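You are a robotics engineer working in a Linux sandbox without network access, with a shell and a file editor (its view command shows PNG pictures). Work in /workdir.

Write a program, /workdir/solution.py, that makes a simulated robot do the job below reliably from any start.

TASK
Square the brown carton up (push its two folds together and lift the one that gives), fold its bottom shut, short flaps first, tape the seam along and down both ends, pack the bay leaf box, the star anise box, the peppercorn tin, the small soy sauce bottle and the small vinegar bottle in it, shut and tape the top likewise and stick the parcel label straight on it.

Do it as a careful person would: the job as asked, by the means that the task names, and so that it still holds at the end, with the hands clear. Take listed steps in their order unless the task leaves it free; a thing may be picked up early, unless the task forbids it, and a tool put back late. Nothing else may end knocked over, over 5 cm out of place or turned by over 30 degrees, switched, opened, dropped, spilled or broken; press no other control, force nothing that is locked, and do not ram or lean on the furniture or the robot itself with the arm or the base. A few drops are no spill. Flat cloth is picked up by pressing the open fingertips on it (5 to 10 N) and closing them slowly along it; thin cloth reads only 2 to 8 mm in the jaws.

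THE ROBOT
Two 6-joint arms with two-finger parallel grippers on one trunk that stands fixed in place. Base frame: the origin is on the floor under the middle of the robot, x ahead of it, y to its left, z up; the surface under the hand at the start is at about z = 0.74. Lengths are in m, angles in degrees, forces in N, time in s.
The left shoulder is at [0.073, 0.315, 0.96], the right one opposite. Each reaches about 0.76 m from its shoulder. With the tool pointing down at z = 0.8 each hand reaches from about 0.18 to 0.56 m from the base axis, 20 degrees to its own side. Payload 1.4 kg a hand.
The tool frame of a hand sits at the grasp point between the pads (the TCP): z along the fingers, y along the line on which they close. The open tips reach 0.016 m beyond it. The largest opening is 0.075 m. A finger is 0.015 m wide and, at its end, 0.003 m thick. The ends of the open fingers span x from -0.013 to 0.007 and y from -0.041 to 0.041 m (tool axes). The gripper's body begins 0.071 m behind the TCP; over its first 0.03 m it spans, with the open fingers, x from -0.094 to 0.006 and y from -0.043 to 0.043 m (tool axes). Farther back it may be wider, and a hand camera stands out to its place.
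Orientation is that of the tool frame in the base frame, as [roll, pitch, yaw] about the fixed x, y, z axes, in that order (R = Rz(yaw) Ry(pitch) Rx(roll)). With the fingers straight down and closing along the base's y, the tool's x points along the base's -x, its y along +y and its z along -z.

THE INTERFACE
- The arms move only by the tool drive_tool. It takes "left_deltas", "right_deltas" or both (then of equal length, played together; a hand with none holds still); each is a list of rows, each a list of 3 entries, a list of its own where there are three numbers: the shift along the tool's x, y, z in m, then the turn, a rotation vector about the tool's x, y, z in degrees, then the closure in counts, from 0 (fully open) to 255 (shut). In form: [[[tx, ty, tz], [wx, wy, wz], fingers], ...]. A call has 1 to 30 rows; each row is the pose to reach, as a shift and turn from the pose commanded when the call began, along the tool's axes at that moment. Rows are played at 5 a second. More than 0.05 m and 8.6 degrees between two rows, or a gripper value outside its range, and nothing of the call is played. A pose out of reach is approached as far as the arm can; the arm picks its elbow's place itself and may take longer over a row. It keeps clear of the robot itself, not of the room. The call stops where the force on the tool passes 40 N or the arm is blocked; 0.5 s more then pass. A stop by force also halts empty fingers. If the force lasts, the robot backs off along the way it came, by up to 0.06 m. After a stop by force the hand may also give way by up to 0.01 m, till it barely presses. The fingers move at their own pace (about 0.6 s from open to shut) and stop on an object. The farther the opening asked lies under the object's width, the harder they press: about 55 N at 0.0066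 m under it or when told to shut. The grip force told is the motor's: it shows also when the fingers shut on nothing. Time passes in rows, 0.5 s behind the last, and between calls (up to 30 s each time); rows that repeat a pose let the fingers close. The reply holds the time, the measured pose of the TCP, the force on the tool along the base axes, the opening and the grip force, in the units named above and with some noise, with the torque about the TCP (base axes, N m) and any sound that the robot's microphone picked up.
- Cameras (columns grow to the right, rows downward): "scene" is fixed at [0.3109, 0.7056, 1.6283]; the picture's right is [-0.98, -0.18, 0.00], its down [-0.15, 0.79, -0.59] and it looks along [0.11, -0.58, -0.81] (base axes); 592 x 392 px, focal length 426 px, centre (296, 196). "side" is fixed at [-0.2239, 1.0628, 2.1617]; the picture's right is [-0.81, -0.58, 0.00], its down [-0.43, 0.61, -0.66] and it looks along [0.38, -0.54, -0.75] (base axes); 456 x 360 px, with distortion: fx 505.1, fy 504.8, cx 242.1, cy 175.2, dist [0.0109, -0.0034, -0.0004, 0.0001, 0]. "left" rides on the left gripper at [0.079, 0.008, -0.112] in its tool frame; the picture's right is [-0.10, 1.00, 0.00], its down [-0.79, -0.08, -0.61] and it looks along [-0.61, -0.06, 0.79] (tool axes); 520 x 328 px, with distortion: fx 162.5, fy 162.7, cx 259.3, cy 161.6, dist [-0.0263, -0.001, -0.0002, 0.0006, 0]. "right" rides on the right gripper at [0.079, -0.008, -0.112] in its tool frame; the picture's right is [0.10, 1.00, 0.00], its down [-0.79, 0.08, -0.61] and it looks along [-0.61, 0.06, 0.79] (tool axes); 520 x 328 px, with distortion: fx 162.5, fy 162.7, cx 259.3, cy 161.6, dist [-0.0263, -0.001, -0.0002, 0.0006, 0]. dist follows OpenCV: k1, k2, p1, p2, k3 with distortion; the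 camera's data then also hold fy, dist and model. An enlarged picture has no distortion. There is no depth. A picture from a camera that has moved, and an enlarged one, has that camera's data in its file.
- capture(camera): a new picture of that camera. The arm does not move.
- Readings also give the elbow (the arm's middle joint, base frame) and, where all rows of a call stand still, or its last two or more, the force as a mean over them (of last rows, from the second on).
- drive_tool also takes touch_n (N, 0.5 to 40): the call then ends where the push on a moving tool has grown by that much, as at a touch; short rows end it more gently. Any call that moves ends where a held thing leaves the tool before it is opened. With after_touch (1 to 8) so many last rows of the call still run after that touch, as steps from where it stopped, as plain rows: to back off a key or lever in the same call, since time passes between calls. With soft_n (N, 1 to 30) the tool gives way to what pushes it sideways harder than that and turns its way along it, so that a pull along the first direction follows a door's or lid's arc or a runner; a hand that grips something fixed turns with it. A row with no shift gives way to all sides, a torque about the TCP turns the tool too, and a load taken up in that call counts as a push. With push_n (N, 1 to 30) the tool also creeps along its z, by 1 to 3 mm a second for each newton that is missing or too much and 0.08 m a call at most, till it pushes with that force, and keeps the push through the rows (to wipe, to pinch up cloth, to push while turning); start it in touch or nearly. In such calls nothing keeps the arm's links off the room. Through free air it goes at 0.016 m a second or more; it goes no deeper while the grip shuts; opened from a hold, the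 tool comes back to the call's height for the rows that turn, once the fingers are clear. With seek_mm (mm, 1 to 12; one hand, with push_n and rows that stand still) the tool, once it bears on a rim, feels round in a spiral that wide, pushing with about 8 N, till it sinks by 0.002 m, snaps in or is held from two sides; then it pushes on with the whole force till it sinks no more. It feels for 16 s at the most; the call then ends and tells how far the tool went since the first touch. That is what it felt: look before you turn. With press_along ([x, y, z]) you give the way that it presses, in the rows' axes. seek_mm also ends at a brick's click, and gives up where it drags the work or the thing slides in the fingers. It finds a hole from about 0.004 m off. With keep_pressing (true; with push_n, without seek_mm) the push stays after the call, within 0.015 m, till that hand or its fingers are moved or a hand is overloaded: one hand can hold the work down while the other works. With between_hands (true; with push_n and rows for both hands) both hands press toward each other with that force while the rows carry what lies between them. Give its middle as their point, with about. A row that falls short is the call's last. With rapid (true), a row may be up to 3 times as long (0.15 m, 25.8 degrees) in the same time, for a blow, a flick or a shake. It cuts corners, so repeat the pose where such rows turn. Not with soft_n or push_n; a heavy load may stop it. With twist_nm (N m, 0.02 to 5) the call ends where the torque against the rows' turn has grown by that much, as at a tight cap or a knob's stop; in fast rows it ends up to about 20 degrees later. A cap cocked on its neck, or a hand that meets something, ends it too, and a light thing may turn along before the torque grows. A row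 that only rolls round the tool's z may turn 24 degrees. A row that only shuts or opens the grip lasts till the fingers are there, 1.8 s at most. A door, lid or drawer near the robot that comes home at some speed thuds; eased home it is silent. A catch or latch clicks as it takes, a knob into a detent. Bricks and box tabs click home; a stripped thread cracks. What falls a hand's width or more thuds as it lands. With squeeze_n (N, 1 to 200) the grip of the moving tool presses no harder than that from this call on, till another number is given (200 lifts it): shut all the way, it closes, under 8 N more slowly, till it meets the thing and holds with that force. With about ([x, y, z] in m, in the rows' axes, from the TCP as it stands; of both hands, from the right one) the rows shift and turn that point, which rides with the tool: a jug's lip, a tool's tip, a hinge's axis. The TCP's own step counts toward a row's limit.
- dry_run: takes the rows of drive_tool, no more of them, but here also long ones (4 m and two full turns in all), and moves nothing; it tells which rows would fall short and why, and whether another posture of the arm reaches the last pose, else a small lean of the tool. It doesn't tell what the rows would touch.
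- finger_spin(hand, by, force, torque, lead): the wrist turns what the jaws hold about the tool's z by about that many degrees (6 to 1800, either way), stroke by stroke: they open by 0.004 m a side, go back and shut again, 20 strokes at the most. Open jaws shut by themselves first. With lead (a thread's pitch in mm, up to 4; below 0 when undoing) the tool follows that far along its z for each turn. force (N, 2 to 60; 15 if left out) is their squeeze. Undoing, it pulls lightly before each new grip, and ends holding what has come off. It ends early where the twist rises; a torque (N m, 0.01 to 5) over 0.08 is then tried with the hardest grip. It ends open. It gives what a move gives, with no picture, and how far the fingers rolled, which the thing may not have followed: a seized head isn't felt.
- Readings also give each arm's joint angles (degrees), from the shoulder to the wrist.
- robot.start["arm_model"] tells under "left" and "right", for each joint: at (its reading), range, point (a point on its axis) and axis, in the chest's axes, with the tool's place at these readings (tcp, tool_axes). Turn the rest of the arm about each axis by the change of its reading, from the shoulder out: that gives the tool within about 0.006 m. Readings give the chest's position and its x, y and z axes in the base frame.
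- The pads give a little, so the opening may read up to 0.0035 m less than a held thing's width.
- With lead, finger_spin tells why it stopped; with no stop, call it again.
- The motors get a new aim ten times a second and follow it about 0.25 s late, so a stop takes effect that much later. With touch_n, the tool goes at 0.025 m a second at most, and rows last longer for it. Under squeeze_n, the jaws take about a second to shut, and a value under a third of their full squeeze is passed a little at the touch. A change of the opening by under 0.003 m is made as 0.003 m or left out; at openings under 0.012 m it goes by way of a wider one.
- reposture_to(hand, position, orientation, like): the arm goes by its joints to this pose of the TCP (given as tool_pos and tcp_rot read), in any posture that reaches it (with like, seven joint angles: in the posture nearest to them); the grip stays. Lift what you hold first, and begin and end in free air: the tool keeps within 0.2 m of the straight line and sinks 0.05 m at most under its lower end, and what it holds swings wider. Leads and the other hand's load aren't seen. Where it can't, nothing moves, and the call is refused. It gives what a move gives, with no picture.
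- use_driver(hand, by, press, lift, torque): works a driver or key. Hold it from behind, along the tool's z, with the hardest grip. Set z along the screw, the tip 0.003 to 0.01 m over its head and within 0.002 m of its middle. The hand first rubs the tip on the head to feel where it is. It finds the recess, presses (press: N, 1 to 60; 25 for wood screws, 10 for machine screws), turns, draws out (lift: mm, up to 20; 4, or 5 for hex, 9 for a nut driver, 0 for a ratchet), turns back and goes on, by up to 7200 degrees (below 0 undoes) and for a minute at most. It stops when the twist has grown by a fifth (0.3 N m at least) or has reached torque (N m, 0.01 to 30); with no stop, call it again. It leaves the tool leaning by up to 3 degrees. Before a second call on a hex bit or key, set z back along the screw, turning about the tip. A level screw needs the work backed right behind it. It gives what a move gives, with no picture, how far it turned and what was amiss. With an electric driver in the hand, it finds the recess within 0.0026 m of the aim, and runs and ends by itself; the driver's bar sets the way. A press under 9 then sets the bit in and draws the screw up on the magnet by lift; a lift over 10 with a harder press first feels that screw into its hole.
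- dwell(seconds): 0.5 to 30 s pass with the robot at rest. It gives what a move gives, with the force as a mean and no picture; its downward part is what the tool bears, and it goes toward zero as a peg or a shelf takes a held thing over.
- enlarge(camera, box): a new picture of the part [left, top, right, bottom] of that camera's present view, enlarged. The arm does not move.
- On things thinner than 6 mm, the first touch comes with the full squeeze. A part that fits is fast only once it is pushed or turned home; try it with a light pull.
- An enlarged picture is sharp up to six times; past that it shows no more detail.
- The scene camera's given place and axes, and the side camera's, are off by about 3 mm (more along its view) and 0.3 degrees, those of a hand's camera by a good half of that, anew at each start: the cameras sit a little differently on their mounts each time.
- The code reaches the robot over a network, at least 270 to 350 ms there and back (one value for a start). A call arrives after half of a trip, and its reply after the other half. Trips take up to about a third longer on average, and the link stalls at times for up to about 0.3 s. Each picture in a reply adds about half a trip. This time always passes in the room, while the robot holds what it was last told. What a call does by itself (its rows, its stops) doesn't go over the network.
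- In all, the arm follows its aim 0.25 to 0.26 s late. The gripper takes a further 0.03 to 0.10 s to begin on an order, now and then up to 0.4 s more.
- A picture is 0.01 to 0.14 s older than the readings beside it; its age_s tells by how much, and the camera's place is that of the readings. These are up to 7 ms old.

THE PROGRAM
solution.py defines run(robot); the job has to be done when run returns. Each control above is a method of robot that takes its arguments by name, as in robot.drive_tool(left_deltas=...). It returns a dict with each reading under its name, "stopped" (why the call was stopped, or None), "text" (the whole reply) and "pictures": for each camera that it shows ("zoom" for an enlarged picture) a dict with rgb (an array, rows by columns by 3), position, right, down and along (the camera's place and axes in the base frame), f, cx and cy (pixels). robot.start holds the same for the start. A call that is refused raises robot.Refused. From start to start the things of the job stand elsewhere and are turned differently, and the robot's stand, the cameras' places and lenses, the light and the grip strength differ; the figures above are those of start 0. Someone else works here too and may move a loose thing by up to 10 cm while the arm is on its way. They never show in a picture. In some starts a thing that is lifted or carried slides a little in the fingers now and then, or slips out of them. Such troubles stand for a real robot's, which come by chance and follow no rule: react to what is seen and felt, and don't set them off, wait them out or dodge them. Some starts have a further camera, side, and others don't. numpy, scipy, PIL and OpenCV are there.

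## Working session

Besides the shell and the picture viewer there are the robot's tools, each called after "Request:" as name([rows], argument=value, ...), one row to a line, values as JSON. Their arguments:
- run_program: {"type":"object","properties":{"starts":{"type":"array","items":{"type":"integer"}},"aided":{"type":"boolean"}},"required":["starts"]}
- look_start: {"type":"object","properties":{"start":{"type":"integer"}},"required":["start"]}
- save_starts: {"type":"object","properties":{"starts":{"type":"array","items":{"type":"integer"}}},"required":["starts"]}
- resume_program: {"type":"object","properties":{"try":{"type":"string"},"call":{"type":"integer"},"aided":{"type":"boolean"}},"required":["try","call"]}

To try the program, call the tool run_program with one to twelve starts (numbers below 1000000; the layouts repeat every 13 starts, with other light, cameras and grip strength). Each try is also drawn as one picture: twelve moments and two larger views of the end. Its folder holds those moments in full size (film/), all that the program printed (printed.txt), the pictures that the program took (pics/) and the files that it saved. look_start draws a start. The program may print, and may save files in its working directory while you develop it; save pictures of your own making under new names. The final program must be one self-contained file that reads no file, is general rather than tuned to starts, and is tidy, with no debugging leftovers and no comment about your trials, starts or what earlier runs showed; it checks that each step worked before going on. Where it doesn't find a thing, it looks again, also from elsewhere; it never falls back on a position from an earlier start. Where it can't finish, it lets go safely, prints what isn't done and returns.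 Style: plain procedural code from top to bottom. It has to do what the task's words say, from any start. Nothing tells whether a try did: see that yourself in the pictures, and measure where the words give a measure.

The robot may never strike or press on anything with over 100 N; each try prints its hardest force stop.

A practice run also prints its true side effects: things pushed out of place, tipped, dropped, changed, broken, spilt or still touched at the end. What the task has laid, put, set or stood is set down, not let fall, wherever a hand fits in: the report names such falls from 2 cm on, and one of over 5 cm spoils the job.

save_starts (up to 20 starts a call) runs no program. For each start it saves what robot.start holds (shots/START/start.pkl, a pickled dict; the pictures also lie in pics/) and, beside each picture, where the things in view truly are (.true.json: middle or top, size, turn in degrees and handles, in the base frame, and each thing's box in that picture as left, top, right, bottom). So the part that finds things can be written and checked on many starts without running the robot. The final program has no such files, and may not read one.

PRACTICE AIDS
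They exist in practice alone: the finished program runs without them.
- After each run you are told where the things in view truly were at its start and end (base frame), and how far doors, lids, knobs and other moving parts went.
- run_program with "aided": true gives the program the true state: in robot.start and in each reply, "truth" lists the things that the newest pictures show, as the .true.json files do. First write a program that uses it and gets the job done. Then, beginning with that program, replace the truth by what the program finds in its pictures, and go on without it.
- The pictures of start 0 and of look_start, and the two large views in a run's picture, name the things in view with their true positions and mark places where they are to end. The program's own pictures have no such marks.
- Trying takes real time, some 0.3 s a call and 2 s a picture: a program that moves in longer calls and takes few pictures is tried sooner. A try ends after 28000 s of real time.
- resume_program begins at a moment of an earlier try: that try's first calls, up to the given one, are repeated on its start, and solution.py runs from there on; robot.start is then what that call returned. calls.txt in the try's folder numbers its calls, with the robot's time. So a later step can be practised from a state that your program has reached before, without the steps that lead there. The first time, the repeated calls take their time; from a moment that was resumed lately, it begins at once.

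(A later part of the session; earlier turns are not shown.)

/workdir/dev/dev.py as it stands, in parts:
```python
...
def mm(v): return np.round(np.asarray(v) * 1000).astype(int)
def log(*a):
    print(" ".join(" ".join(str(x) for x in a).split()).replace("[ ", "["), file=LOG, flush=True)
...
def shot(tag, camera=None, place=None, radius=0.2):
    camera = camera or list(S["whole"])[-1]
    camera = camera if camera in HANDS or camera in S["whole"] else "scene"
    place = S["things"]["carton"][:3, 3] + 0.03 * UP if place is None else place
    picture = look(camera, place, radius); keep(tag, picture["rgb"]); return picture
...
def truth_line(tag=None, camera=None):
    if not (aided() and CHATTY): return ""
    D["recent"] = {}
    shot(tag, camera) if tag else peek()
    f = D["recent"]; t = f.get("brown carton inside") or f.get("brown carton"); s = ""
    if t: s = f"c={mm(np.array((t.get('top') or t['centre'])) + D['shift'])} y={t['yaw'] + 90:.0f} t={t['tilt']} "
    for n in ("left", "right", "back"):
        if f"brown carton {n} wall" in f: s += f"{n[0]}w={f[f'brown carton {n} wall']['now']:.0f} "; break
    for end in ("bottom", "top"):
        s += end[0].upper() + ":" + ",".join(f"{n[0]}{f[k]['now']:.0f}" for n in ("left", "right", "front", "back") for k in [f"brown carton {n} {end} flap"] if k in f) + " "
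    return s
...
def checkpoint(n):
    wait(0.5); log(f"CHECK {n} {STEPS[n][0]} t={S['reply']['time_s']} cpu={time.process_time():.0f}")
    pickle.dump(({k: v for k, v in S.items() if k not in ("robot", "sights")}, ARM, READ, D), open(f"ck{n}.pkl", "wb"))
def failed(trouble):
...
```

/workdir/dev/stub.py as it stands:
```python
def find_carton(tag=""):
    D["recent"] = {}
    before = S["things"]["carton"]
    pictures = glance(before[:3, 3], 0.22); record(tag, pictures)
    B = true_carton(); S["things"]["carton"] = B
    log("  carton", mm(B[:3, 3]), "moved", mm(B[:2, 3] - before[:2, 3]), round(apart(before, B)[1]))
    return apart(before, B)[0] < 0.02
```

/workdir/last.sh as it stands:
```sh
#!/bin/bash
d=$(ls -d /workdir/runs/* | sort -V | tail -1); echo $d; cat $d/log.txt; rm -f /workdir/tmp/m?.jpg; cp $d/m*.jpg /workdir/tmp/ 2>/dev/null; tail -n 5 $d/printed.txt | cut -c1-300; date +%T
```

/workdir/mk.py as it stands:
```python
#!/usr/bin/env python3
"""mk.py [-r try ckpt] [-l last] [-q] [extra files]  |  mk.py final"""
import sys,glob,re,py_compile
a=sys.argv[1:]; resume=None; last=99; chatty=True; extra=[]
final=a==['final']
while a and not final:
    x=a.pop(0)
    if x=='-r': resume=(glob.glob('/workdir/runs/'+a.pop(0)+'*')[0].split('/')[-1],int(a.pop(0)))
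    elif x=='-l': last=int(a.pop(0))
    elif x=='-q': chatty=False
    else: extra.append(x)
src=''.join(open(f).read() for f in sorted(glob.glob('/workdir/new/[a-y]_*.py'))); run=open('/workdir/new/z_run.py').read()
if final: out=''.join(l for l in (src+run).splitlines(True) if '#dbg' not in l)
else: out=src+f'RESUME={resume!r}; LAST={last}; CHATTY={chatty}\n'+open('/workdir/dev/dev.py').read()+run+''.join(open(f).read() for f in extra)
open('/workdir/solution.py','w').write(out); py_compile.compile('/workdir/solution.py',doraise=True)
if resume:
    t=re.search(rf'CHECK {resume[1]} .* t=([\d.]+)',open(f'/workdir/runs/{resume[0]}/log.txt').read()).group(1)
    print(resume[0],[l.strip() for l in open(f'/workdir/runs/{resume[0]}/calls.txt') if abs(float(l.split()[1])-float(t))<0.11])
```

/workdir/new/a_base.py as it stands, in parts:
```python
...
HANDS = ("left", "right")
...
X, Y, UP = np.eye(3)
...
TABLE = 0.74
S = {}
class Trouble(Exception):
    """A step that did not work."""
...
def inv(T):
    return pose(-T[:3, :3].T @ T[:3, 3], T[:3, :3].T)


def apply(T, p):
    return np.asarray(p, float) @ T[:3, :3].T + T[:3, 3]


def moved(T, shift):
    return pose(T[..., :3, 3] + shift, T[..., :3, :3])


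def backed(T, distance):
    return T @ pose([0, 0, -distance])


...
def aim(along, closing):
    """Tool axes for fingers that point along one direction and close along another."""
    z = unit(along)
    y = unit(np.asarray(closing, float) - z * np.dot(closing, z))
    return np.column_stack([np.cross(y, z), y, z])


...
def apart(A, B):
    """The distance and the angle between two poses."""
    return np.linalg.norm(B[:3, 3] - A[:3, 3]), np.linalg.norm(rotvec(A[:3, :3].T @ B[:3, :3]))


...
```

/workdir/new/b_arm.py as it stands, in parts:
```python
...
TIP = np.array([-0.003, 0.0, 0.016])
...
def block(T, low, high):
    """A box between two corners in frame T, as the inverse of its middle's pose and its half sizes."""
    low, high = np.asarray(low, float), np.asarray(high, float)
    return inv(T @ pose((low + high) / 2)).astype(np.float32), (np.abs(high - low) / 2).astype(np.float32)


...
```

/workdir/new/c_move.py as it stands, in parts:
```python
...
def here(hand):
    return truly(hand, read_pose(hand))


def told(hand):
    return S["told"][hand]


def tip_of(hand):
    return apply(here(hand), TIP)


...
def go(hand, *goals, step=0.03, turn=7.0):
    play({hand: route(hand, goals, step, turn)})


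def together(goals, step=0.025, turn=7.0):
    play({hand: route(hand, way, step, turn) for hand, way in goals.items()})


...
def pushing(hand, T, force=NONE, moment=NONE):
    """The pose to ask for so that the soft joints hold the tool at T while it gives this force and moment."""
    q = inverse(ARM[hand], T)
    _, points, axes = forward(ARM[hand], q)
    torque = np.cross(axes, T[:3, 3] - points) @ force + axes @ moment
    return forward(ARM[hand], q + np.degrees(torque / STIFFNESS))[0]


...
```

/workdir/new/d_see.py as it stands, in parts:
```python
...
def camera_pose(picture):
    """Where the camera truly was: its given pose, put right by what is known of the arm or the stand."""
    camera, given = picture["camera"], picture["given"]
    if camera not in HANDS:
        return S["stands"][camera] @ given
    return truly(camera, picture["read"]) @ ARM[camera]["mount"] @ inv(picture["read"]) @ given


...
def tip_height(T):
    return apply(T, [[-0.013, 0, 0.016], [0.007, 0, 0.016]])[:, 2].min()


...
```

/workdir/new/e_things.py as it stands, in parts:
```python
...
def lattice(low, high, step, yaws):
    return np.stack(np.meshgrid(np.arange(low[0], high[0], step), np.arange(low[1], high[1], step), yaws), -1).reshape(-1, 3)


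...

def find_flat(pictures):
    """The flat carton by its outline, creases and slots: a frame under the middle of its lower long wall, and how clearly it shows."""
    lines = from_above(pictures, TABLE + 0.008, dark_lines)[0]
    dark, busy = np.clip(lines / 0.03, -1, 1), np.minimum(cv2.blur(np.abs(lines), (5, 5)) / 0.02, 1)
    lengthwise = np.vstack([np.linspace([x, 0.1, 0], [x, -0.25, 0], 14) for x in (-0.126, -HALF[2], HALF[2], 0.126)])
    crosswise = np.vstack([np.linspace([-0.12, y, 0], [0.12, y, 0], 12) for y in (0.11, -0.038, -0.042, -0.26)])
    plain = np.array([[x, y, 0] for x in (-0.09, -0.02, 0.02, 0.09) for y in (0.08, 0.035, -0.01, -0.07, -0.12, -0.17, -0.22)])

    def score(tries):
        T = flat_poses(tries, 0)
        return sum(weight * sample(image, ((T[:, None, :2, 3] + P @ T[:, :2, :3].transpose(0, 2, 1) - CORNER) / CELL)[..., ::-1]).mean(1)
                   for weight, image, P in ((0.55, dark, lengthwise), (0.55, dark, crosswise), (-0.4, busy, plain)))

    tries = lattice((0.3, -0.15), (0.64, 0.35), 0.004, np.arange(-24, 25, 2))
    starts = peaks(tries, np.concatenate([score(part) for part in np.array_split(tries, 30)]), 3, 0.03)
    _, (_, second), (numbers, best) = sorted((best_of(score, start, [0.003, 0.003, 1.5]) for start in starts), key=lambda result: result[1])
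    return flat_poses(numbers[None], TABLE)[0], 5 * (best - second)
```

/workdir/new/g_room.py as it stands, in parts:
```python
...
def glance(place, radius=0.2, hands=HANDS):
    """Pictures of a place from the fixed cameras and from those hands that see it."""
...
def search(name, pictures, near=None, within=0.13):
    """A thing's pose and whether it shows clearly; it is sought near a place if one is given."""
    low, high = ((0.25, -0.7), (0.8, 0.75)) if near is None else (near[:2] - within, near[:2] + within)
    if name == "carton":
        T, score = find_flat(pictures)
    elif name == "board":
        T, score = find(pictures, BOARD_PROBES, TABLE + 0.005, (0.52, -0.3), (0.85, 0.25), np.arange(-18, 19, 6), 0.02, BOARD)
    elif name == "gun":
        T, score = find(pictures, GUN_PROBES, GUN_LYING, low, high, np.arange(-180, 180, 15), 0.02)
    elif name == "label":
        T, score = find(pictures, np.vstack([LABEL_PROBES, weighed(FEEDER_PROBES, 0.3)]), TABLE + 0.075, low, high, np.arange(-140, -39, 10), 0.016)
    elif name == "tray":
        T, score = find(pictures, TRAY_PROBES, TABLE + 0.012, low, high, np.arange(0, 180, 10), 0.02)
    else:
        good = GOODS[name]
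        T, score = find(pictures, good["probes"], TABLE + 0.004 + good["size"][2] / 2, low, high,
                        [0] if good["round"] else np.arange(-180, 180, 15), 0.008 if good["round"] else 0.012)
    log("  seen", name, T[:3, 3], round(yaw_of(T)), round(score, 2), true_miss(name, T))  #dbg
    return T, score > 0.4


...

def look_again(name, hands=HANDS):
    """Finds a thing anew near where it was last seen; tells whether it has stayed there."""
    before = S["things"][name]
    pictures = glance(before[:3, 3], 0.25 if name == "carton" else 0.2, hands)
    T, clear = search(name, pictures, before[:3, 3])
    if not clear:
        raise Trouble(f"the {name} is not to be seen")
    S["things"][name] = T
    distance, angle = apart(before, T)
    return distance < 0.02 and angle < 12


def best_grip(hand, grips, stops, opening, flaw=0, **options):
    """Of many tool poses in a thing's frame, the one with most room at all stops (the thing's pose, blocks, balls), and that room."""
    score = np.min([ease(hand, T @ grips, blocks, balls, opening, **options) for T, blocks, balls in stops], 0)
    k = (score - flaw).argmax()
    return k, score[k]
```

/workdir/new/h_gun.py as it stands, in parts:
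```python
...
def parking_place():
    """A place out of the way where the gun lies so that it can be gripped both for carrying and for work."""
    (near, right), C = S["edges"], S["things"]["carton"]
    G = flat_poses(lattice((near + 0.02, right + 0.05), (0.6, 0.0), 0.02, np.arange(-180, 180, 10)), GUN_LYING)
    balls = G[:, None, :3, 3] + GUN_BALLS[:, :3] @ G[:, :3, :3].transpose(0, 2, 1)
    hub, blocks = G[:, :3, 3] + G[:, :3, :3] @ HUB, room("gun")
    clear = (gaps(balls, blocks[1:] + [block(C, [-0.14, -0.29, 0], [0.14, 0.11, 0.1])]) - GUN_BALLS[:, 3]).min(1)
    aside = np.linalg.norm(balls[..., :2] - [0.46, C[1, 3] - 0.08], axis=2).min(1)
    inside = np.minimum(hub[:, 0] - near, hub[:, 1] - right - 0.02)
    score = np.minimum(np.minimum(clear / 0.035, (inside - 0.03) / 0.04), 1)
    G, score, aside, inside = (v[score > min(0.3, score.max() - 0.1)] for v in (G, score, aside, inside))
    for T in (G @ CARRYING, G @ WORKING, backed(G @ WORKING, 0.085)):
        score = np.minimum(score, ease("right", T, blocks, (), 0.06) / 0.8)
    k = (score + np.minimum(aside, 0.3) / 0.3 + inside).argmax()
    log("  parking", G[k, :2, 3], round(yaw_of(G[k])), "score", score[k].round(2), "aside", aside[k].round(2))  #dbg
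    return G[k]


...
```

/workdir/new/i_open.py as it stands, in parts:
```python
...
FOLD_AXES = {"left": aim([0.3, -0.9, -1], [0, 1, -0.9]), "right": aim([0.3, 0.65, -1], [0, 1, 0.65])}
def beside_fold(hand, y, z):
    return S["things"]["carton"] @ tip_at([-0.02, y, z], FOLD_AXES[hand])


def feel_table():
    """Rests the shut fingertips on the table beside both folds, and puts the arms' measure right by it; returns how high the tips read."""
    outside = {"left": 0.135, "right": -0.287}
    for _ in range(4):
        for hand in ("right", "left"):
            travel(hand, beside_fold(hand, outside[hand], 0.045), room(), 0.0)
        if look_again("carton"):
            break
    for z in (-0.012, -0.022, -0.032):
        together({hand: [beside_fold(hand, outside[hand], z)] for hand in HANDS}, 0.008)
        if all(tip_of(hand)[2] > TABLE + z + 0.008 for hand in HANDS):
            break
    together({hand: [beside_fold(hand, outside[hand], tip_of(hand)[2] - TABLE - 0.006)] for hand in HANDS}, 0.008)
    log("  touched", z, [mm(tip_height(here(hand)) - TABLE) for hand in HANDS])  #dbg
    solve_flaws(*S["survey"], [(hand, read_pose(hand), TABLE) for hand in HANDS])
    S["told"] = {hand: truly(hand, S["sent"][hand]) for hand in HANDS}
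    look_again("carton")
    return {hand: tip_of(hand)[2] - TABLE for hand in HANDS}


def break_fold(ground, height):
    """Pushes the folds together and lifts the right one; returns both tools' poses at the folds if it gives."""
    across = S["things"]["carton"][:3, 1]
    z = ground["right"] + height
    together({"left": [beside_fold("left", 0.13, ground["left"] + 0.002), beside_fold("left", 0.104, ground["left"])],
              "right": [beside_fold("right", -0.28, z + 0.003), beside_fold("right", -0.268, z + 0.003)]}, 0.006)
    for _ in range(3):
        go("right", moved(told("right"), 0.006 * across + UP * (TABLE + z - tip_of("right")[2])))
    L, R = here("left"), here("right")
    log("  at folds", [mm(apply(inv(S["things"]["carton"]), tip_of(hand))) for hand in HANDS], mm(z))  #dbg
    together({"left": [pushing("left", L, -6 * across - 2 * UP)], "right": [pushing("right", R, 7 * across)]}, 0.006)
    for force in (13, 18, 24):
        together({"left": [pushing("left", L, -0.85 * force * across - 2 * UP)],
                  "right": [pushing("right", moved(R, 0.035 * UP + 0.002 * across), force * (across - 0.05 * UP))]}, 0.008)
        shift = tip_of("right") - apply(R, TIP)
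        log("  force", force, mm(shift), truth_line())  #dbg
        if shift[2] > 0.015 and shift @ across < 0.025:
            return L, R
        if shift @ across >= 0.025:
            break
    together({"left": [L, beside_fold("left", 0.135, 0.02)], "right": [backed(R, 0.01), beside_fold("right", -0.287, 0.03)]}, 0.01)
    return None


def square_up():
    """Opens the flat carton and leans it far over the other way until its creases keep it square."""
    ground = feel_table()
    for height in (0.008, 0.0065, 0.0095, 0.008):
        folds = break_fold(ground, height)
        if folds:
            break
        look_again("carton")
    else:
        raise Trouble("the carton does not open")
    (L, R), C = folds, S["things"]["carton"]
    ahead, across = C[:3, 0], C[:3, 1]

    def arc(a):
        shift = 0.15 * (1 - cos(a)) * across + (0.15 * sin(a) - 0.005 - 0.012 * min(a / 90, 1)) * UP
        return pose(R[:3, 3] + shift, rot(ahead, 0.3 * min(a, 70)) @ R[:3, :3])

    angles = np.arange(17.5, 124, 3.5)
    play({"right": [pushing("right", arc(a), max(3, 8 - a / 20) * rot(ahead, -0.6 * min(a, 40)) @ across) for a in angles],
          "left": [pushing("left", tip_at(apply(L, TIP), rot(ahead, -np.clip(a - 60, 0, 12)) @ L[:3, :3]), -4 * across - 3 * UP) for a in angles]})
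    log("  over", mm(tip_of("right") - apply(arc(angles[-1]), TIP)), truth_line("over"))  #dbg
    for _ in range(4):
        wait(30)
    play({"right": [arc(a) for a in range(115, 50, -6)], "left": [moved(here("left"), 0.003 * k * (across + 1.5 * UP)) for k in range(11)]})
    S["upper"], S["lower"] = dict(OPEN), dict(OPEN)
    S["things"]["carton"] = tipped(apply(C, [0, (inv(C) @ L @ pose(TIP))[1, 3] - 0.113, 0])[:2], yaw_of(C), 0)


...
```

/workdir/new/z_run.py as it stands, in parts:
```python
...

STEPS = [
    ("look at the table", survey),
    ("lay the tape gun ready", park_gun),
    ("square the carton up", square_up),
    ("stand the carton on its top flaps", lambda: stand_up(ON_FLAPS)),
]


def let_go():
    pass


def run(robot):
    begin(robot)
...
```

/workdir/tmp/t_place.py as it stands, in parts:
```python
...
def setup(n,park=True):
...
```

```bash
cd /workdir; sed -i "s/t={t\['tilt'\]} /t={t.get('tilt', 0)} /" dev/dev.py; sed -i 's/^def mm(v): .*/def mm(v): return np.round(np.asarray(v) * 1000).astype(int) if np.ndim(v) else round(v * 1000)/' dev/dev.py; python3 - <<'EOF'
p='/workdir/new/i_open.py'; s=open(p).read()
s=s.replace('''    log("  at folds", [mm(apply(inv(S["things"]["carton"]), tip_of(hand))) for hand in HANDS], mm(z))  #dbg
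''','''    log("  at folds", *[mm(apply(inv(S["things"]["carton"]), tip_of(hand))) for hand in HANDS], mm(z), truth_line())  #dbg
    for h in HANDS: shot("fold", "scene", tip_of(h), 0.05); shot("fold", h)  #dbg
''')
s=s.replace('''[mm(tip_height(here(hand)) - TABLE) for hand in HANDS])''','''*[mm(tip_height(here(hand)) - TABLE) for hand in HANDS])''')
open(p,'w').write(s)
EOF
./mk.py -r 068 1 -l 2 dev/stub.py; grep -n "touch\|^h \|^f \|down" runs/030_start13/log.txt | cut -c1-260 | head
```

```text
068_start0 ['53 137.1 s dwell']
1:[down] t=6.7 left tip=[0.4021 0.1777 0.7488] lag=[ 1.  1. 15.] F=[-5.3, 4.5, 10.5] w=0.0 right tip=[ 0.396  -0.2275  0.7422] lag=[2. 0. 8.] F=[-1.9, -0.2, 4.5] w=0.0 
2:h 0.006572615090692291
3:[touch] t=12.4 left tip=[0.404  0.1574 0.7509] lag=[3. 6. 2.] F=[1.9, 5.5, 3.7] w=0.0 right tip=[ 0.3928 -0.2129  0.7488] lag=[ -2. -12.  -5.] F=[1.1, -5.7, 0.5] w=0.0 
4:f 13 2.0
5:f 18 14.9
10:[touch] t=163.4 left tip=[0.426  0.1548 0.8223] lag=[4. 4. 4.] F=[0.2, 2.2, 2.5] w=0.06 right tip=[ 0.4191 -0.0883  0.8194] lag=[ 1. -3.  1.] F=[-1.4, -3.0, 3.3] w=0.06 
```

Request:
resume_program(try="068_start0", call=53, aided=true)

```text
start 0: the program ran to its end; ended at 246 s after 83 calls; force stops 0; side effects: none; picture: runs/069_start0/film.png
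truly, at the start (base frame, m): brown carton middle [0.419, 0.047, 0.742], turned -91.0 degrees; bay leaf box middle [0.67, 0.404, 0.76], turned 139.0 degrees; brown carton inside top [0.375, 0.048, 0.818], turned -91.0 degrees; star anise box middle [0.585, 0.306, 0.764], turned 139.0 degrees; peppercorn tin middle [0.497, 0.33, 0.772], turned 139.0 degrees; small soy sauce bottle middle [0.633, 0.49, 0.784], turned 139.0 degrees; small vinegar bottle middle [0.564, 0.41, 0.784], turned 139.0 degrees; parcel label middle [0.461, -0.459, 0.815], turned -94.0 degrees; label feeder middle [0.487, -0.461, 0.777], turned -94.0 degrees; red tape gun middle [0.469, -0.287, 0.769], turned -4.0 degrees; brown carton right bottom flap middle [0.33, -0.136, 0.744], turned to -0.0 degrees (shut 90.0, open 0.0); brown carton back bottom flap middle [0.327, -0.101, 0.751], turned to 0.0 degrees (shut 90.0, open 0.0); brown carton back wall middle [0.416, -0.103, 0.751], turned to 178.0 degrees (shut 90.0, open 0.0); brown carton back top flap middle [0.504, -0.105, 0.751], turned to 0.0 degrees (shut 90.0, open 0.0)
truly, at the end (base frame, m): brown carton middle [0.413, 0.012, 0.742], turned -85.0 degrees; bay leaf box middle [0.67, 0.404, 0.76], turned 139.0 degrees; brown carton inside top [0.368, 0.008, 0.818], turned -85.0 degrees; star anise box middle [0.585, 0.306, 0.764], turned 139.0 degrees; peppercorn tin middle [0.497, 0.33, 0.772], turned 139.0 degrees; small soy sauce bottle middle [0.633, 0.49, 0.784], turned 139.0 degrees; small vinegar bottle middle [0.564, 0.41, 0.784], turned 139.0 degrees; parcel label middle [0.461, -0.459, 0.815], turned -94.0 degrees; brown carton right wall middle [0.428, -0.173, 0.744], turned to 2.0 degrees (shut 90.0, open 0.0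); red tape gun middle [0.327, -0.391, 0.769], turned 39.0 degrees; brown carton left wall middle [0.41, 0.047, 0.748], turned to 2.0 degrees (shut 90.0, open 0.0); brown carton right bottom flap middle [0.344, -0.18, 0.744], turned to -0.0 degrees (shut 90.0, open 0.0); brown carton left bottom flap middle [0.325, 0.04, 0.748], turned to 0.0 degrees (shut 90.0, open 0.0); brown carton back wall middle [0.425, -0.137, 0.751], turned to 178.0 degrees (shut 90.0, open 0.0); brown carton back bottom flap middle [0.337, -0.145, 0.751], turned to 0.0 degrees (shut 90.0, open 0.0); brown carton left top flap middle [0.494, 0.054, 0.748], turned to 0.0 degrees (shut 90.0, open 0.0)
truly, parts that move: brown carton right bottom flap turns from 90 (shut) to 0 (open) degrees: -0 at the start, -0 to -0 on the way, -0 at the end; brown carton back bottom flap turns from 90 (shut) to 0 (open) degrees: 0 at the start, 0 to 0 on the way, 0 at the end; brown carton back wall turns from 90 (shut) to 0 (open) degrees: 178 at the start, 178 to 178 on the way, 178 at the end; brown carton back top flap turns from 90 (shut) to 0 (open) degrees: 0 at the start, 0 to 0 on the way, 0 at the end; brown carton left bottom flap turns from 90 (shut) to 0 (open) degrees: 0 at the start, 0 to 0 on the way, 0 at the end; brown carton left wall turns from 90 (shut) to 0 (open) degrees: 2 at the start, 2 to 2 on the way, 2 at the end; brown carton front bottom flap turns from 90 (shut) to 0 (open) degrees: 0 at the start, 0 to 0 on the way, 0 at the end; brown carton left top flap turns from 90 (shut) to 0 (open) degrees: 0 at the start, 0 to 0 on the way, 0 at the end
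Stopped: the carton does not open. Not done: square the carton up; stand the carton on its top flaps.
```

```bash
cd /workdir; ./last.sh
```

```text
/workdir/runs/069_start0
seen carton [0.416 0.046 0.74 ] -3 0.68 miss [-3 -1] -2
touched -0.012 3 8
flaws 3506 2627 [0.4 -0.2 -0.3 3.8 2.3 -0.7] [-0.2 0. -0.2 2.7 -1.5 -2.4] [-0.4 0.8]
seen carton [0.41 0.046 0.74 ] 0 0.51 miss [-9 -1] 1
at folds [-19 108 1] [-21 -251 11] 11 c=[363 41 819] y=0 t=0 lw=2 B:l0,r-0,f0,b0 T:l0
force 13 [-16 41 49] c=[359 29 818] y=3 t=0 lw=2 B:l0,r-0,f0,b0 T:l0
seen carton [0.405 0.037 0.74 ] 2 1.44 miss [-9 2] -0
at folds [-17 105 3] [-15 -255 10] 9 c=[360 30 819] y=3 t=0 lw=2 B:l0,r0,f-0,b0 T:l0
force 13 [-21 44 48] c=[358 22 818] y=4 t=0 lw=2 B:l0,r-0,f0,b0 T:l0
seen carton [0.403 0.026 0.74 ] 4 1.48 miss [-9 2] -0
at folds [-17 105 6] [-17 -251 12] 12 c=[359 20 818] y=4 t=0 lw=2 B:l0,r-0,f0,b0 T:l0
force 13 [-25 44 48] c=[359 17 818] y=4 t=0 lw=2 B:l0,r-0,f0,b0 T:l0
seen carton [0.405 0.02 0.74 ] 4 1.35 miss [-7 2] 0
at folds [-17 105 6] [-18 -255 11] 11 c=[362 13 818] y=4 t=0 lw=2 B:l0,r-0,f0,b0 T:l0
force 13 [-27 45 46] c=[361 10 818] y=5 t=0 lw=2 B:l0,r-0,f0,b0 T:l0
seen carton [0.405 0.013 0.74 ] 5 1.38 miss [-8 1] 0
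FAILED the carton does not open ['Traceback (most recent call last):', ' step()', ' File "solution.py", line 1192, in square_up']
Stopped: the carton does not open. Not done: square the carton up; stand the carton on its top flaps.
18:47:19
```

View /workdir/tmp/m0.jpg

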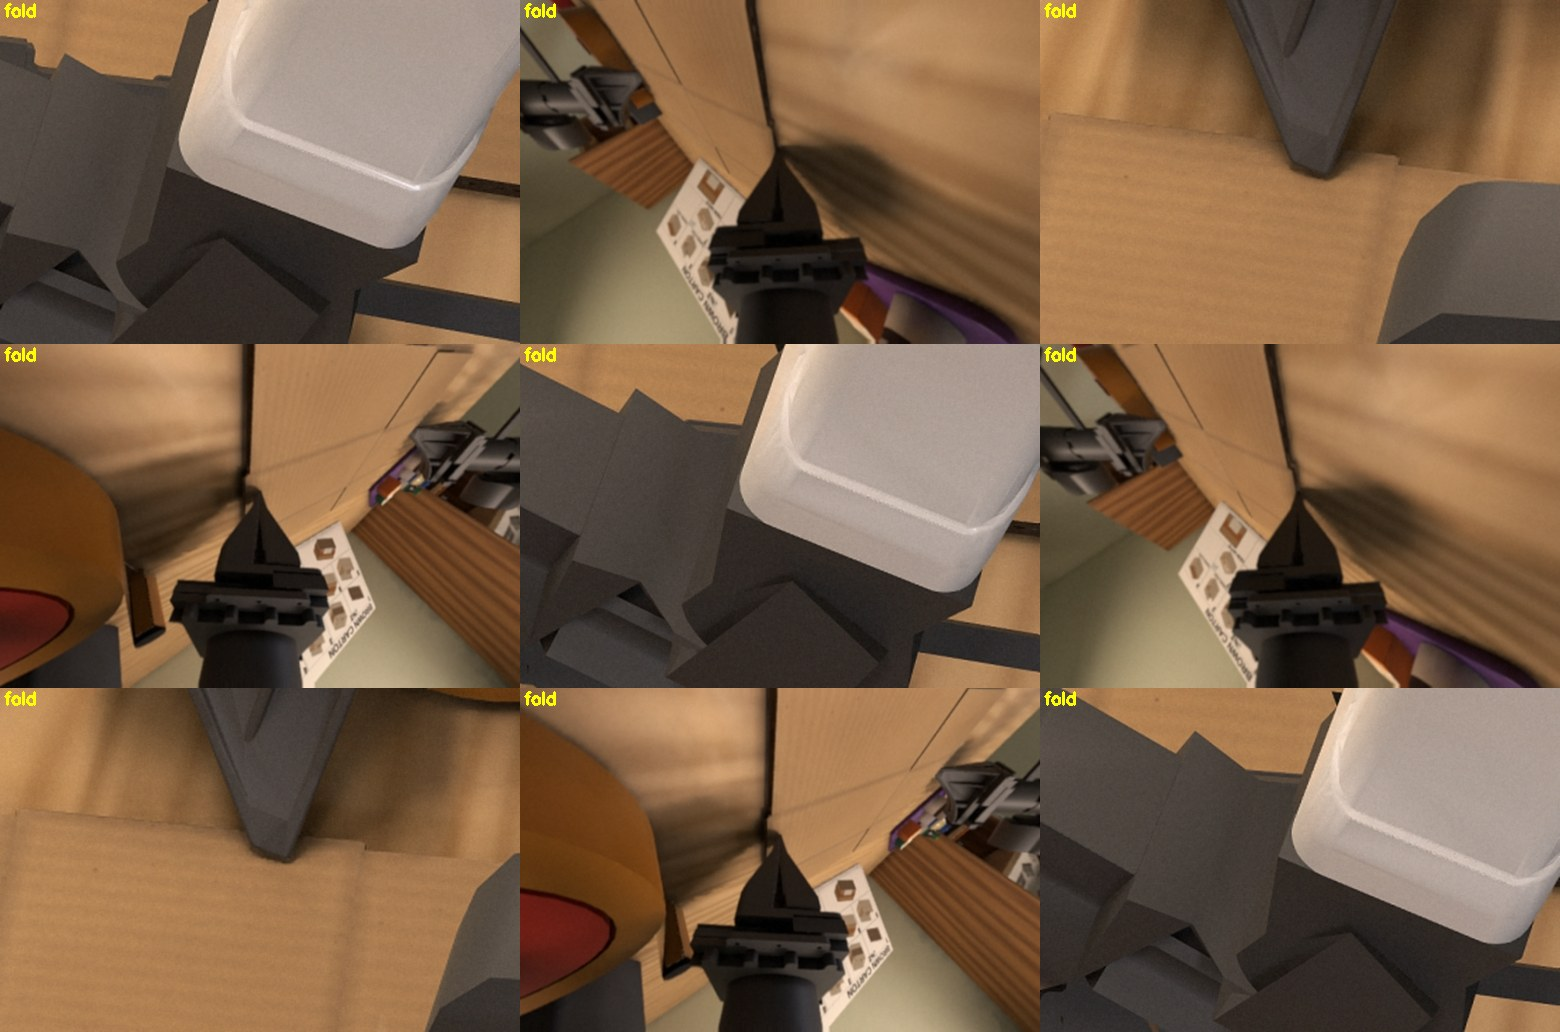

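```bash
cd /workdir; mkdir -p x; cat > x/a1.py <<'EOF'
def trial():
    ground = feel_table()
    for lean, height in ((33,0.0055),(33,0.003),(33,0.0),(20,0.005),(20,0.002),(10,0.004),(10,0.0),(45,0.003)):
        t = math.tan(math.radians(lean)); FOLD_AXES["right"] = aim([0.3, t, -1], [0, 1, t])
        across = S["things"]["carton"][:3, 1]
        go("right", beside_fold("right", -0.28, 0.02)); go("right", beside_fold("right", -0.28, -0.008), step=0.008)
        z = tip_of("right")[2] - TABLE + height
        together({"left": [beside_fold("left", 0.13, ground["left"] + 0.002), beside_fold("left", 0.11, ground["left"])],
              "right": [beside_fold("right", -0.28, z + 0.002), beside_fold("right", -0.272, z + 0.002)]}, 0.006)
        for _ in range(4):
            go("right", moved(told("right"), 0.006 * across + UP * (TABLE + z - tip_of("right")[2])))
        L, R = here("left"), here("right")
        log("lean", lean, "h", height, "ground", mm(z - height), *[mm(apply(inv(S["things"]["carton"]), tip_of(hand))) for hand in HANDS], "lag", mm(told("right")[:3,3]-R[:3,3]))
        together({"left": [pushing("left", L, -5 * across - 2 * UP)], "right": [pushing("right", R, 7 * across)]}, 0.006)
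        for force in (9, 13, 18, 24):
            together({"left": [pushing("left", L, -0.85 * force * across - 2 * UP)],
                  "right": [pushing("right", moved(R, 0.022 * UP + 0.002 * across), force * (across - 0.05 * UP))]}, 0.008)
            shift = tip_of("right") - apply(R, TIP); s = truth_line(); log("   f", force, mm(shift), s[:32])
            if shift[1] > 0.025 or D["recent"].get("brown carton left wall", {"now": 2})["now"] > 4: break
        together({"left": [L, beside_fold("left", 0.135, 0.02)], "right": [backed(R, 0.005), beside_fold("right", -0.287, 0.03)]}, 0.01)
        look_again("carton")
STEPS[2] = ("trial", trial)
EOF
./mk.py -r 068 1 -l 2 dev/stub.py x/a1.py
```

```text
068_start0 ['53 137.1 s dwell']
```

Request:
resume_program(try="068_start0", call=53, aided=true)

```text
start 0: the program ran to its end; ended at 164 s after 15 calls; force stops 0; side effects: padala gun is still touched; picture: runs/070_start0/film.png
truly, at the start (base frame, m): brown carton middle [0.419, 0.047, 0.742], turned -91.0 degrees; bay leaf box middle [0.67, 0.404, 0.76], turned 139.0 degrees; brown carton inside top [0.375, 0.048, 0.818], turned -91.0 degrees; star anise box middle [0.585, 0.306, 0.764], turned 139.0 degrees; peppercorn tin middle [0.497, 0.33, 0.772], turned 139.0 degrees; small soy sauce bottle middle [0.633, 0.49, 0.784], turned 139.0 degrees; small vinegar bottle middle [0.564, 0.41, 0.784], turned 139.0 degrees; parcel label middle [0.461, -0.459, 0.815], turned -94.0 degrees; label feeder middle [0.487, -0.461, 0.777], turned -94.0 degrees; red tape gun middle [0.469, -0.287, 0.769], turned -4.0 degrees; brown carton right bottom flap middle [0.33, -0.136, 0.744], turned to -0.0 degrees (shut 90.0, open 0.0);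 brown carton back bottom flap middle [0.327, -0.101, 0.751], turned to 0.0 degrees (shut 90.0, open 0.0); brown carton back wall middle [0.416, -0.103, 0.751], turned to 178.0 degrees (shut 90.0, open 0.0); brown carton back top flap middle [0.504, -0.105, 0.751], turned to 0.0 degrees (shut 90.0, open 0.0)
truly, at the end (base frame, m): brown carton middle [0.419, 0.047, 0.742], turned -91.0 degrees; bay leaf box middle [0.67, 0.404, 0.76], turned 139.0 degrees; brown carton inside top [0.375, 0.048, 0.818], turned -91.0 degrees; star anise box middle [0.585, 0.306, 0.764], turned 139.0 degrees; peppercorn tin middle [0.497, 0.33, 0.772], turned 139.0 degrees; small soy sauce bottle middle [0.633, 0.49, 0.784], turned 139.0 degrees; small vinegar bottle middle [0.564, 0.41, 0.784], turned 139.0 degrees; parcel label middle [0.461, -0.459, 0.815], turned -94.0 degrees; brown carton left wall middle [0.42, 0.082, 0.748], turned to 2.0 degrees (shut 90.0, open 0.0); brown carton right wall middle [0.415, -0.138, 0.744], turned to 2.0 degrees (shut 90.0, open 0.0); brown carton left bottom flap middle [0.335, 0.084, 0.748], turned to 0.0 degrees (shut 90.0, open 0.0); red tape gun middle [0.327, -0.391, 0.769], turned 39.0 degrees; brown carton right bottom flap middle [0.33, -0.136, 0.744], turned to -0.0 degrees (shut 90.0, open 0.0); brown carton back wall middle [0.416, -0.103, 0.751], turned to 178.0 degrees (shut 90.0, open 0.0); brown carton left top flap middle [0.505, 0.08, 0.748], turned to 0.0 degrees (shut 90.0, open 0.0); brown carton front bottom flap middle [0.331, 0.049, 0.742], turned to 0.0 degrees (shut 90.0, open 0.0)
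truly, parts that move: brown carton right bottom flap turns from 90 (shut) to 0 (open) degrees: -0 at the start, -0 to -0 on the way, -0 at the end; brown carton back bottom flap turns from 90 (shut) to 0 (open) degrees: 0 at the start, 0 to 0 on the way, 0 at the end; brown carton back wall turns from 90 (shut) to 0 (open) degrees: 178 at the start, 178 to 178 on the way, 178 at the end; brown carton back top flap turns from 90 (shut) to 0 (open) degrees: 0 at the start, 0 to 0 on the way, 0 at the end; brown carton left bottom flap turns from 90 (shut) to 0 (open) degrees: 0 at the start, 0 to 0 on the way, 0 at the end; brown carton left wall turns from 90 (shut) to 0 (open) degrees: 2 at the start, 2 to 2 on the way, 2 at the end; brown carton front bottom flap turns from 90 (shut) to 0 (open) degrees: 0 at the start, 0 to 0 on the way, 0 at the end; brown carton front top flap turns from 90 (shut) to 0 (open) degrees: 0 at the start, 0 to 0 on the way, 0 at the end
Stopped: the carton is not to be seen. Not done: trial; stand the carton on its top flaps.
```

```bash
cd /workdir; ./last.sh | grep -v seen
```

```text
/workdir/runs/070_start0
touched -0.012 3 8
flaws 3506 2627 [0.4 -0.2 -0.3 3.8 2.3 -0.7] [-0.2 0. -0.2 2.7 -1.5 -2.4] [-0.4 0.8]
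18:51:44
```

```bash
cd /workdir; python3 - <<'EOF'
p='/workdir/new/h_gun.py'; s=open(p).read()
s=s.replace('''block(C, [-0.14, -0.29, 0], [0.14, 0.11, 0.1])]''','''block(C, [-0.18, -0.4, 0], [0.14, 0.11, 0.1])]''')
s=s.replace('np.minimum(aside, 0.3) / 0.3 + inside','np.minimum(aside, 0.42) / 0.3 + inside')
open(p,'w').write(s)
p='/workdir/new/g_room.py'; s=open(p).read()
old=s[s.index('def look_again'):s.index('def best_grip')]
new='''def look_again(name, hands=HANDS):
    """Finds a thing anew near where it was last seen; tells whether it has stayed there."""
    before, pictures = S["things"][name], []
    for radius in (0.25 if name == "carton" else 0.2, 0.33):
        pictures += glance(before[:3, 3], radius, hands)
        T, clear = search(name, pictures, before[:3, 3])
        if clear:
            S["things"][name], S["last seen in"] = T, pictures
            distance, angle = apart(before, T)
            return distance < 0.02 and angle < 12
    raise Trouble(f"the {name} is not to be seen")


'''
s=s.replace(old,new).replace('T, score = find_flat(pictures)','T, score = find_flat(pictures, np.maximum(low, (0.3, -0.15)), np.minimum(high, (0.66, 0.4)))')
open(p,'w').write(s)
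p='/workdir/new/e_things.py'; s=open(p).read()
s=s.replace('def find_flat(pictures):','def find_flat(pictures, low, high):').replace('lattice((0.3, -0.15), (0.64, 0.35), 0.004','lattice(low, high, 0.004').replace('5 * (best - second)','best + 2 * (best - second)')
open(p,'w').write(s)
p='/workdir/new/i_open.py'; s=open(p).read()
s=s.replace('''    look_again("carton")
    return {hand: tip_of''','''    pictures = [dict(picture, T=camera_pose(picture)) for picture in S["last seen in"]]
    S["things"]["carton"] = search("carton", pictures, S["things"]["carton"][:3, 3], 0.02)[0]
    return {hand: tip_of''')
open(p,'w').write(s)
p='/workdir/dev/dev.py'; s=open(p).read()
s=s.replace('("robot", "sights")','("robot", "last seen in")'); open(p,'w').write(s)
EOF
python3 - <<'EOF' 2>&1 | tr '\n' ' '
exec(open('/workdir/tmp/t_place.py').read().split("if __name__=='__main__':\n  for n in range(13):\n    t=")[0])
for n in range(13): setup(n)
EOF
./mk.py -r 068 0 -l 2 dev/stub.py x/a1.py
```

```text
  parking [ 0.332 -0.616] 30 score 1.0 aside 0.54   parking [ 0.35 -0.56] 30 score 1.0 aside 0.53   parking [ 0.358 -0.552] 20 score 0.95 aside 0.53   parking [ 0.288 -0.456] 30 score 1.0 aside 0.54   parking [ 0.282 -0.6  ] 20 score 1.0 aside 0.54   parking [ 0.278 -0.62 ] 10 score 1.0 aside 0.52   parking [ 0.282 -0.642] 20 score 1.0 aside 0.53   parking [ 0.282 -0.588] 10 score 1.0 aside 0.53   parking [ 0.556 -0.37 ] 60 score 0.98 aside 0.44   parking [ 0.358 -0.64 ] 20 score 1.0 aside 0.51   parking [ 0.262 -0.51 ] 0 score 0.82 aside 0.47   parking [ 0.324 -0.522] 30 score 1.0 aside 0.55   parking [ 0.332 -0.592] 20 score 1.0 aside 0.53 068_start0 ['37 109.1 s dwell']
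```

Request:
resume_program(try="068_start0", call=37, aided=true)

```text
start 0: the program ran to its end; ended at 377 s after 198 calls; force stops 0; side effects: none; picture: runs/071_start0/film.png
truly, at the start (base frame, m): brown carton middle [0.419, 0.047, 0.742], turned -91.0 degrees; bay leaf box middle [0.67, 0.404, 0.76], turned 139.0 degrees; brown carton inside top [0.375, 0.048, 0.818], turned -91.0 degrees; star anise box middle [0.585, 0.306, 0.764], turned 139.0 degrees; peppercorn tin middle [0.497, 0.33, 0.772], turned 139.0 degrees; small soy sauce bottle middle [0.633, 0.49, 0.784], turned 139.0 degrees; small vinegar bottle middle [0.564, 0.41, 0.784], turned 139.0 degrees; parcel label middle [0.461, -0.459, 0.815], turned -94.0 degrees; label feeder middle [0.487, -0.461, 0.777], turned -94.0 degrees; red tape gun middle [0.469, -0.287, 0.769], turned -4.0 degrees; brown carton right bottom flap middle [0.33, -0.136, 0.744], turned to -0.0 degrees (shut 90.0, open 0.0); brown carton back bottom flap middle [0.327, -0.101, 0.751], turned to 0.0 degrees (shut 90.0, open 0.0); brown carton back wall middle [0.416, -0.103, 0.751], turned to 178.0 degrees (shut 90.0, open 0.0); brown carton back top flap middle [0.504, -0.105, 0.751], turned to 0.0 degrees (shut 90.0, open 0.0)
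truly, at the end (base frame, m): brown carton middle [0.397, 0.123, 0.742], turned -87.0 degrees; bay leaf box middle [0.67, 0.404, 0.76], turned 139.0 degrees; brown carton inside top [0.353, 0.12, 0.818], turned -87.0 degrees; star anise box middle [0.585, 0.306, 0.764], turned 139.0 degrees; peppercorn tin middle [0.497, 0.33, 0.772], turned 139.0 degrees; small soy sauce bottle middle [0.633, 0.49, 0.784], turned 139.0 degrees; small vinegar bottle middle [0.564, 0.41, 0.784], turned 139.0 degrees; parcel label middle [0.461, -0.459, 0.815], turned -94.0 degrees; brown carton left wall middle [0.395, 0.158, 0.748], turned to 2.0 degrees (shut 90.0, open 0.0); brown carton left bottom flap middle [0.31, 0.153, 0.748], turned to 0.3 degrees (shut 90.0, open 0.0); brown carton right wall middle [0.407, -0.062, 0.744], turned to 2.0 degrees (shut 90.0, open 0.0); brown carton right bottom flap middle [0.322, -0.067, 0.744], turned to -0.1 degrees (shut 90.0, open 0.0); brown carton left top flap middle [0.48, 0.162, 0.748], turned to 0.1 degrees (shut 90.0, open 0.0); brown carton front bottom flap middle [0.308, 0.118, 0.742], turned to 0.0 degrees (shut 90.0, open 0.0); brown carton back wall middle [0.405, -0.027, 0.751], turned to 178.0 degrees (shut 90.0, open 0.0); brown carton back bottom flap middle [0.317, -0.032, 0.751], turned to 0.5 degrees (shut 90.0, open 0.0)
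truly, parts that move: brown carton right bottom flap turns from 90 (shut) to 0 (open) degrees: -0 at the start, -0.1 to -0 on the way, -0.1 at the end; brown carton back bottom flap turns from 90 (shut) to 0 (open) degrees: 0 at the start, 0 to 0.5 on the way, 0.5 at the end; brown carton back wall turns from 90 (shut) to 0 (open) degrees: 178 at the start, 178 to 178 on the way, 178 at the end; brown carton back top flap turns from 90 (shut) to 0 (open) degrees: 0 at the start, 0 to 0 on the way, 0 at the end; brown carton left bottom flap turns from 90 (shut) to 0 (open) degrees: 0 at the start, 0 to 0.3 on the way, 0.3 at the end; brown carton left wall turns from 90 (shut) to 0 (open) degrees: 2 at the start, 2 to 2 on the way, 2 at the end; brown carton front bottom flap turns from 90 (shut) to 0 (open) degrees: 0 at the start, 0 to 0.2 on the way, 0 at the end; brown carton left top flap turns from 90 (shut) to 0 (open) degrees: 0 at the start, 0 to 0.1 on the way, 0.1 at the end
The carton is packed, taped and labelled.
```

```bash
cd /workdir; ./last.sh | grep -v "seen carton"
```

```text
/workdir/runs/071_start0
seen gun [0.461 -0.285 0.769] -2 0.77 miss [-8 2] 2
gun grip [1 0 -1] [0.1 -0. -0. ] 0.0219
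parking [0.322 -0.61 ] 30 score 1.0 aside 0.53
CHECK 1 lay the tape gun ready t=138.5 cpu=2
touched -0.012 3 3
flaws 3506 2630 [0.4 -0.1 -0.3 3.8 2.3 -0.7] [-0.1 0. -0.1 2.7 -1.5 -2.3] [0.1 0.1]
lean 33 h 0.0055 ground 2 [-19 110 2] [-20 -261 6] lag [0 13 6]
f 9 [-6 3 17] c=[366 50 824] y=-2 t=0 lw=2 B:
f 13 [-4 4 18] c=[367 50 825] y=-1 t=0 lw=2 B:
f 18 [-5 6 19] c=[367 50 825] y=-1 t=0 lw=2 B:
f 24 [-6 8 20] c=[366 52 825] y=-2 t=0 lw=2 B:
lean 33 h 0.003 ground 2 [-18 113 4] [-20 -257 3] lag [0 9 4]
f 9 [-4 3 19] c=[362 54 824] y=-2 t=0 lw=2 B:
f 13 [-4 4 20] c=[362 55 824] y=-2 t=0 lw=2 B:
f 18 [-4 5 20] c=[362 55 824] y=-2 t=0 lw=2 B:
f 24 [-4 7 22] c=[362 55 824] y=-2 t=0 lw=2 B:
lean 33 h 0.0 ground 2 [-16 112 5] [-20 -259 2] lag [0 11 -2]
f 9 [-5 4 17] c=[360 60 823] y=-2 t=0 lw=2 B:
f 13 [-4 5 20] c=[360 60 824] y=-2 t=0 lw=2 B:
f 18 [-4 6 21] c=[360 61 824] y=-2 t=0 lw=2 B:
f 24 [-5 8 21] c=[360 61 824] y=-2 t=0 lw=2 B:
lean 20 h 0.005 ground 2 [-17 113 4] [-25 -258 6] lag [5 9 6]
f 9 [-4 3 17] c=[360 66 823] y=-3 t=0 lw=2 B:
f 13 [-4 5 19] c=[360 67 824] y=-3 t=0 lw=2 B:
f 18 [-5 6 20] c=[361 67 824] y=-3 t=0 lw=2 B:
f 24 [-4 9 21] c=[361 68 824] y=-3 t=0 lw=2 B:
lean 20 h 0.002 ground 2 [-19 112 5] [-25 -258 3] lag [5 9 5]
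f 9 [-4 3 19] c=[359 79 824] y=-2 t=0 lw=2 B:
f 13 [-3 5 19] c=[359 79 824] y=-2 t=0 lw=2 B:
f 18 [-3 6 19] c=[359 79 824] y=-2 t=0 lw=2 B:
f 24 [-3 9 21] c=[360 81 824] y=-2 t=0 lw=2 B:
lean 10 h 0.004 ground 2 [-19 111 4] [-25 -260 6] lag [5 11 3]
f 9 [-3 3 17] c=[358 89 824] y=-1 t=0 lw=2 B:
f 13 [-3 5 18] c=[357 89 824] y=-1 t=0 lw=2 B:
f 18 [-2 6 19] c=[358 90 824] y=-1 t=0 lw=2 B:
f 24 [-2 8 19] c=[358 90 824] y=-1 t=0 lw=2 B:
lean 10 h 0.0 ground 2 [-16 111 4] [-20 -260 2] lag [0 11 -3]
f 9 [-3 3 17] c=[352 104 823] y=1 t=0 lw=2 B:l
f 13 [-3 4 18] c=[352 104 823] y=1 t=0 lw=2 B:l
f 18 [-2 6 19] c=[352 104 823] y=1 t=0 lw=2 B:l
f 24 [-1 8 20] c=[353 104 824] y=1 t=0 lw=2 B:l
lean 45 h 0.003 ground 1 [-18 113 2] [-19 -258 3] lag [-2 10 3]
f 9 [-2 2 19] c=[347 118 825] y=3 t=0 lw=2 B:l
f 13 [-2 3 19] c=[347 119 825] y=3 t=0 lw=2 B:l
f 18 [-2 5 21] c=[347 119 825] y=3 t=0 lw=2 B:l
f 24 [-3 6 21] c=[346 120 825] y=3 t=0 lw=2 B:l
CHECK 2 trial t=376.9 cpu=13
The carton is packed, taped and labelled.
19:01:10
```

```bash
cd /workdir; python3 - <<'EOF'
p='/workdir/new/i_open.py'; s=open(p).read()
old=s[s.index('def break_fold'):s.index('    (L, R), C = folds')]
new='''def break_fold(ground, height):
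    """Pushes the folds together, the right one at a height, and lifts that one; tells how it went and where both tools met the folds."""
    C, z = S["things"]["carton"], ground["right"] + height
    across = C[:3, 1]
    together({"left": [beside_fold("left", 0.13, ground["left"] + 0.002), beside_fold("left", 0.109, ground["left"] - 0.002)],
              "right": [beside_fold("right", -0.276, z + 0.002)]}, 0.008)
    for forward_step in (0.002, 0.002, 0.002, 0.024):
        go("right", moved(told("right"), forward_step * across + UP * (TABLE + z - tip_of("right")[2])), step=0.005)
    L, R = here("left"), here("right")
    span = (tip_of("left") - tip_of("right")) @ across
    log("  at folds", *[mm(apply(inv(C), tip_of(hand))) for hand in HANDS], "want", mm(z), "span", mm(span))  #dbg
    outcome = "over" if span < 0.362 else "stiff"
    if outcome == "stiff":
        together({"left": [pushing("left", L, -6 * across - 2 * UP)], "right": [pushing("right", R, 6 * across)]}, 0.006)
    for force in (10, 14, 18, 23, 28) if outcome == "stiff" else ():
        together({"left": [pushing("left", L, -0.9 * force * across - 2 * UP)], "right": [pushing("right", moved(R, 0.05 * UP), force * across)]}, 0.008)
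        shift = tip_of("right") - apply(R, TIP)
        log("  force", force, mm(shift), truth_line())  #dbg
        if shift @ across > 0.3 * shift[2] + 0.018:
            outcome = "over"
            break
        if shift[2] > 0.06:
            return "open", L, R
    together({"left": [pushing("left", L, -3 * across), L, beside_fold("left", 0.135, 0.02)],
              "right": [moved(R, 0.02 * UP * (outcome == "over")), beside_fold("right", -0.287, 0.025)]}, 0.008)
    return outcome, L, R


def square_up():
    """Opens the flat carton and leans it far over the other way until its creases keep it square."""
    ground, height = feel_table(), 0.007
    for _ in range(8):
        outcome, L, R = break_fold(ground, height)
        if outcome == "open":
            break
        height += 0.0015 if outcome == "stiff" else -0.002
        look_again("carton")
    else:
        raise Trouble("the carton does not open")
'''
s=s.replace(old,new).replace('''    (L, R), C = folds, S["things"]["carton"]
''','''    C = S["things"]["carton"]
''').replace('''    angles = np.arange(17.5, 124, 3.5)
''','''    angles = np.linspace(math.degrees(math.asin(min((tip_of("right")[2] - TABLE) / 0.15, 0.9))), 122, 28)
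''')
open(p,'w').write(s)
EOF
./mk.py -r 071 1 dev/stub.py
```

```text
071_start0 ['54 138.5 s dwell']
```

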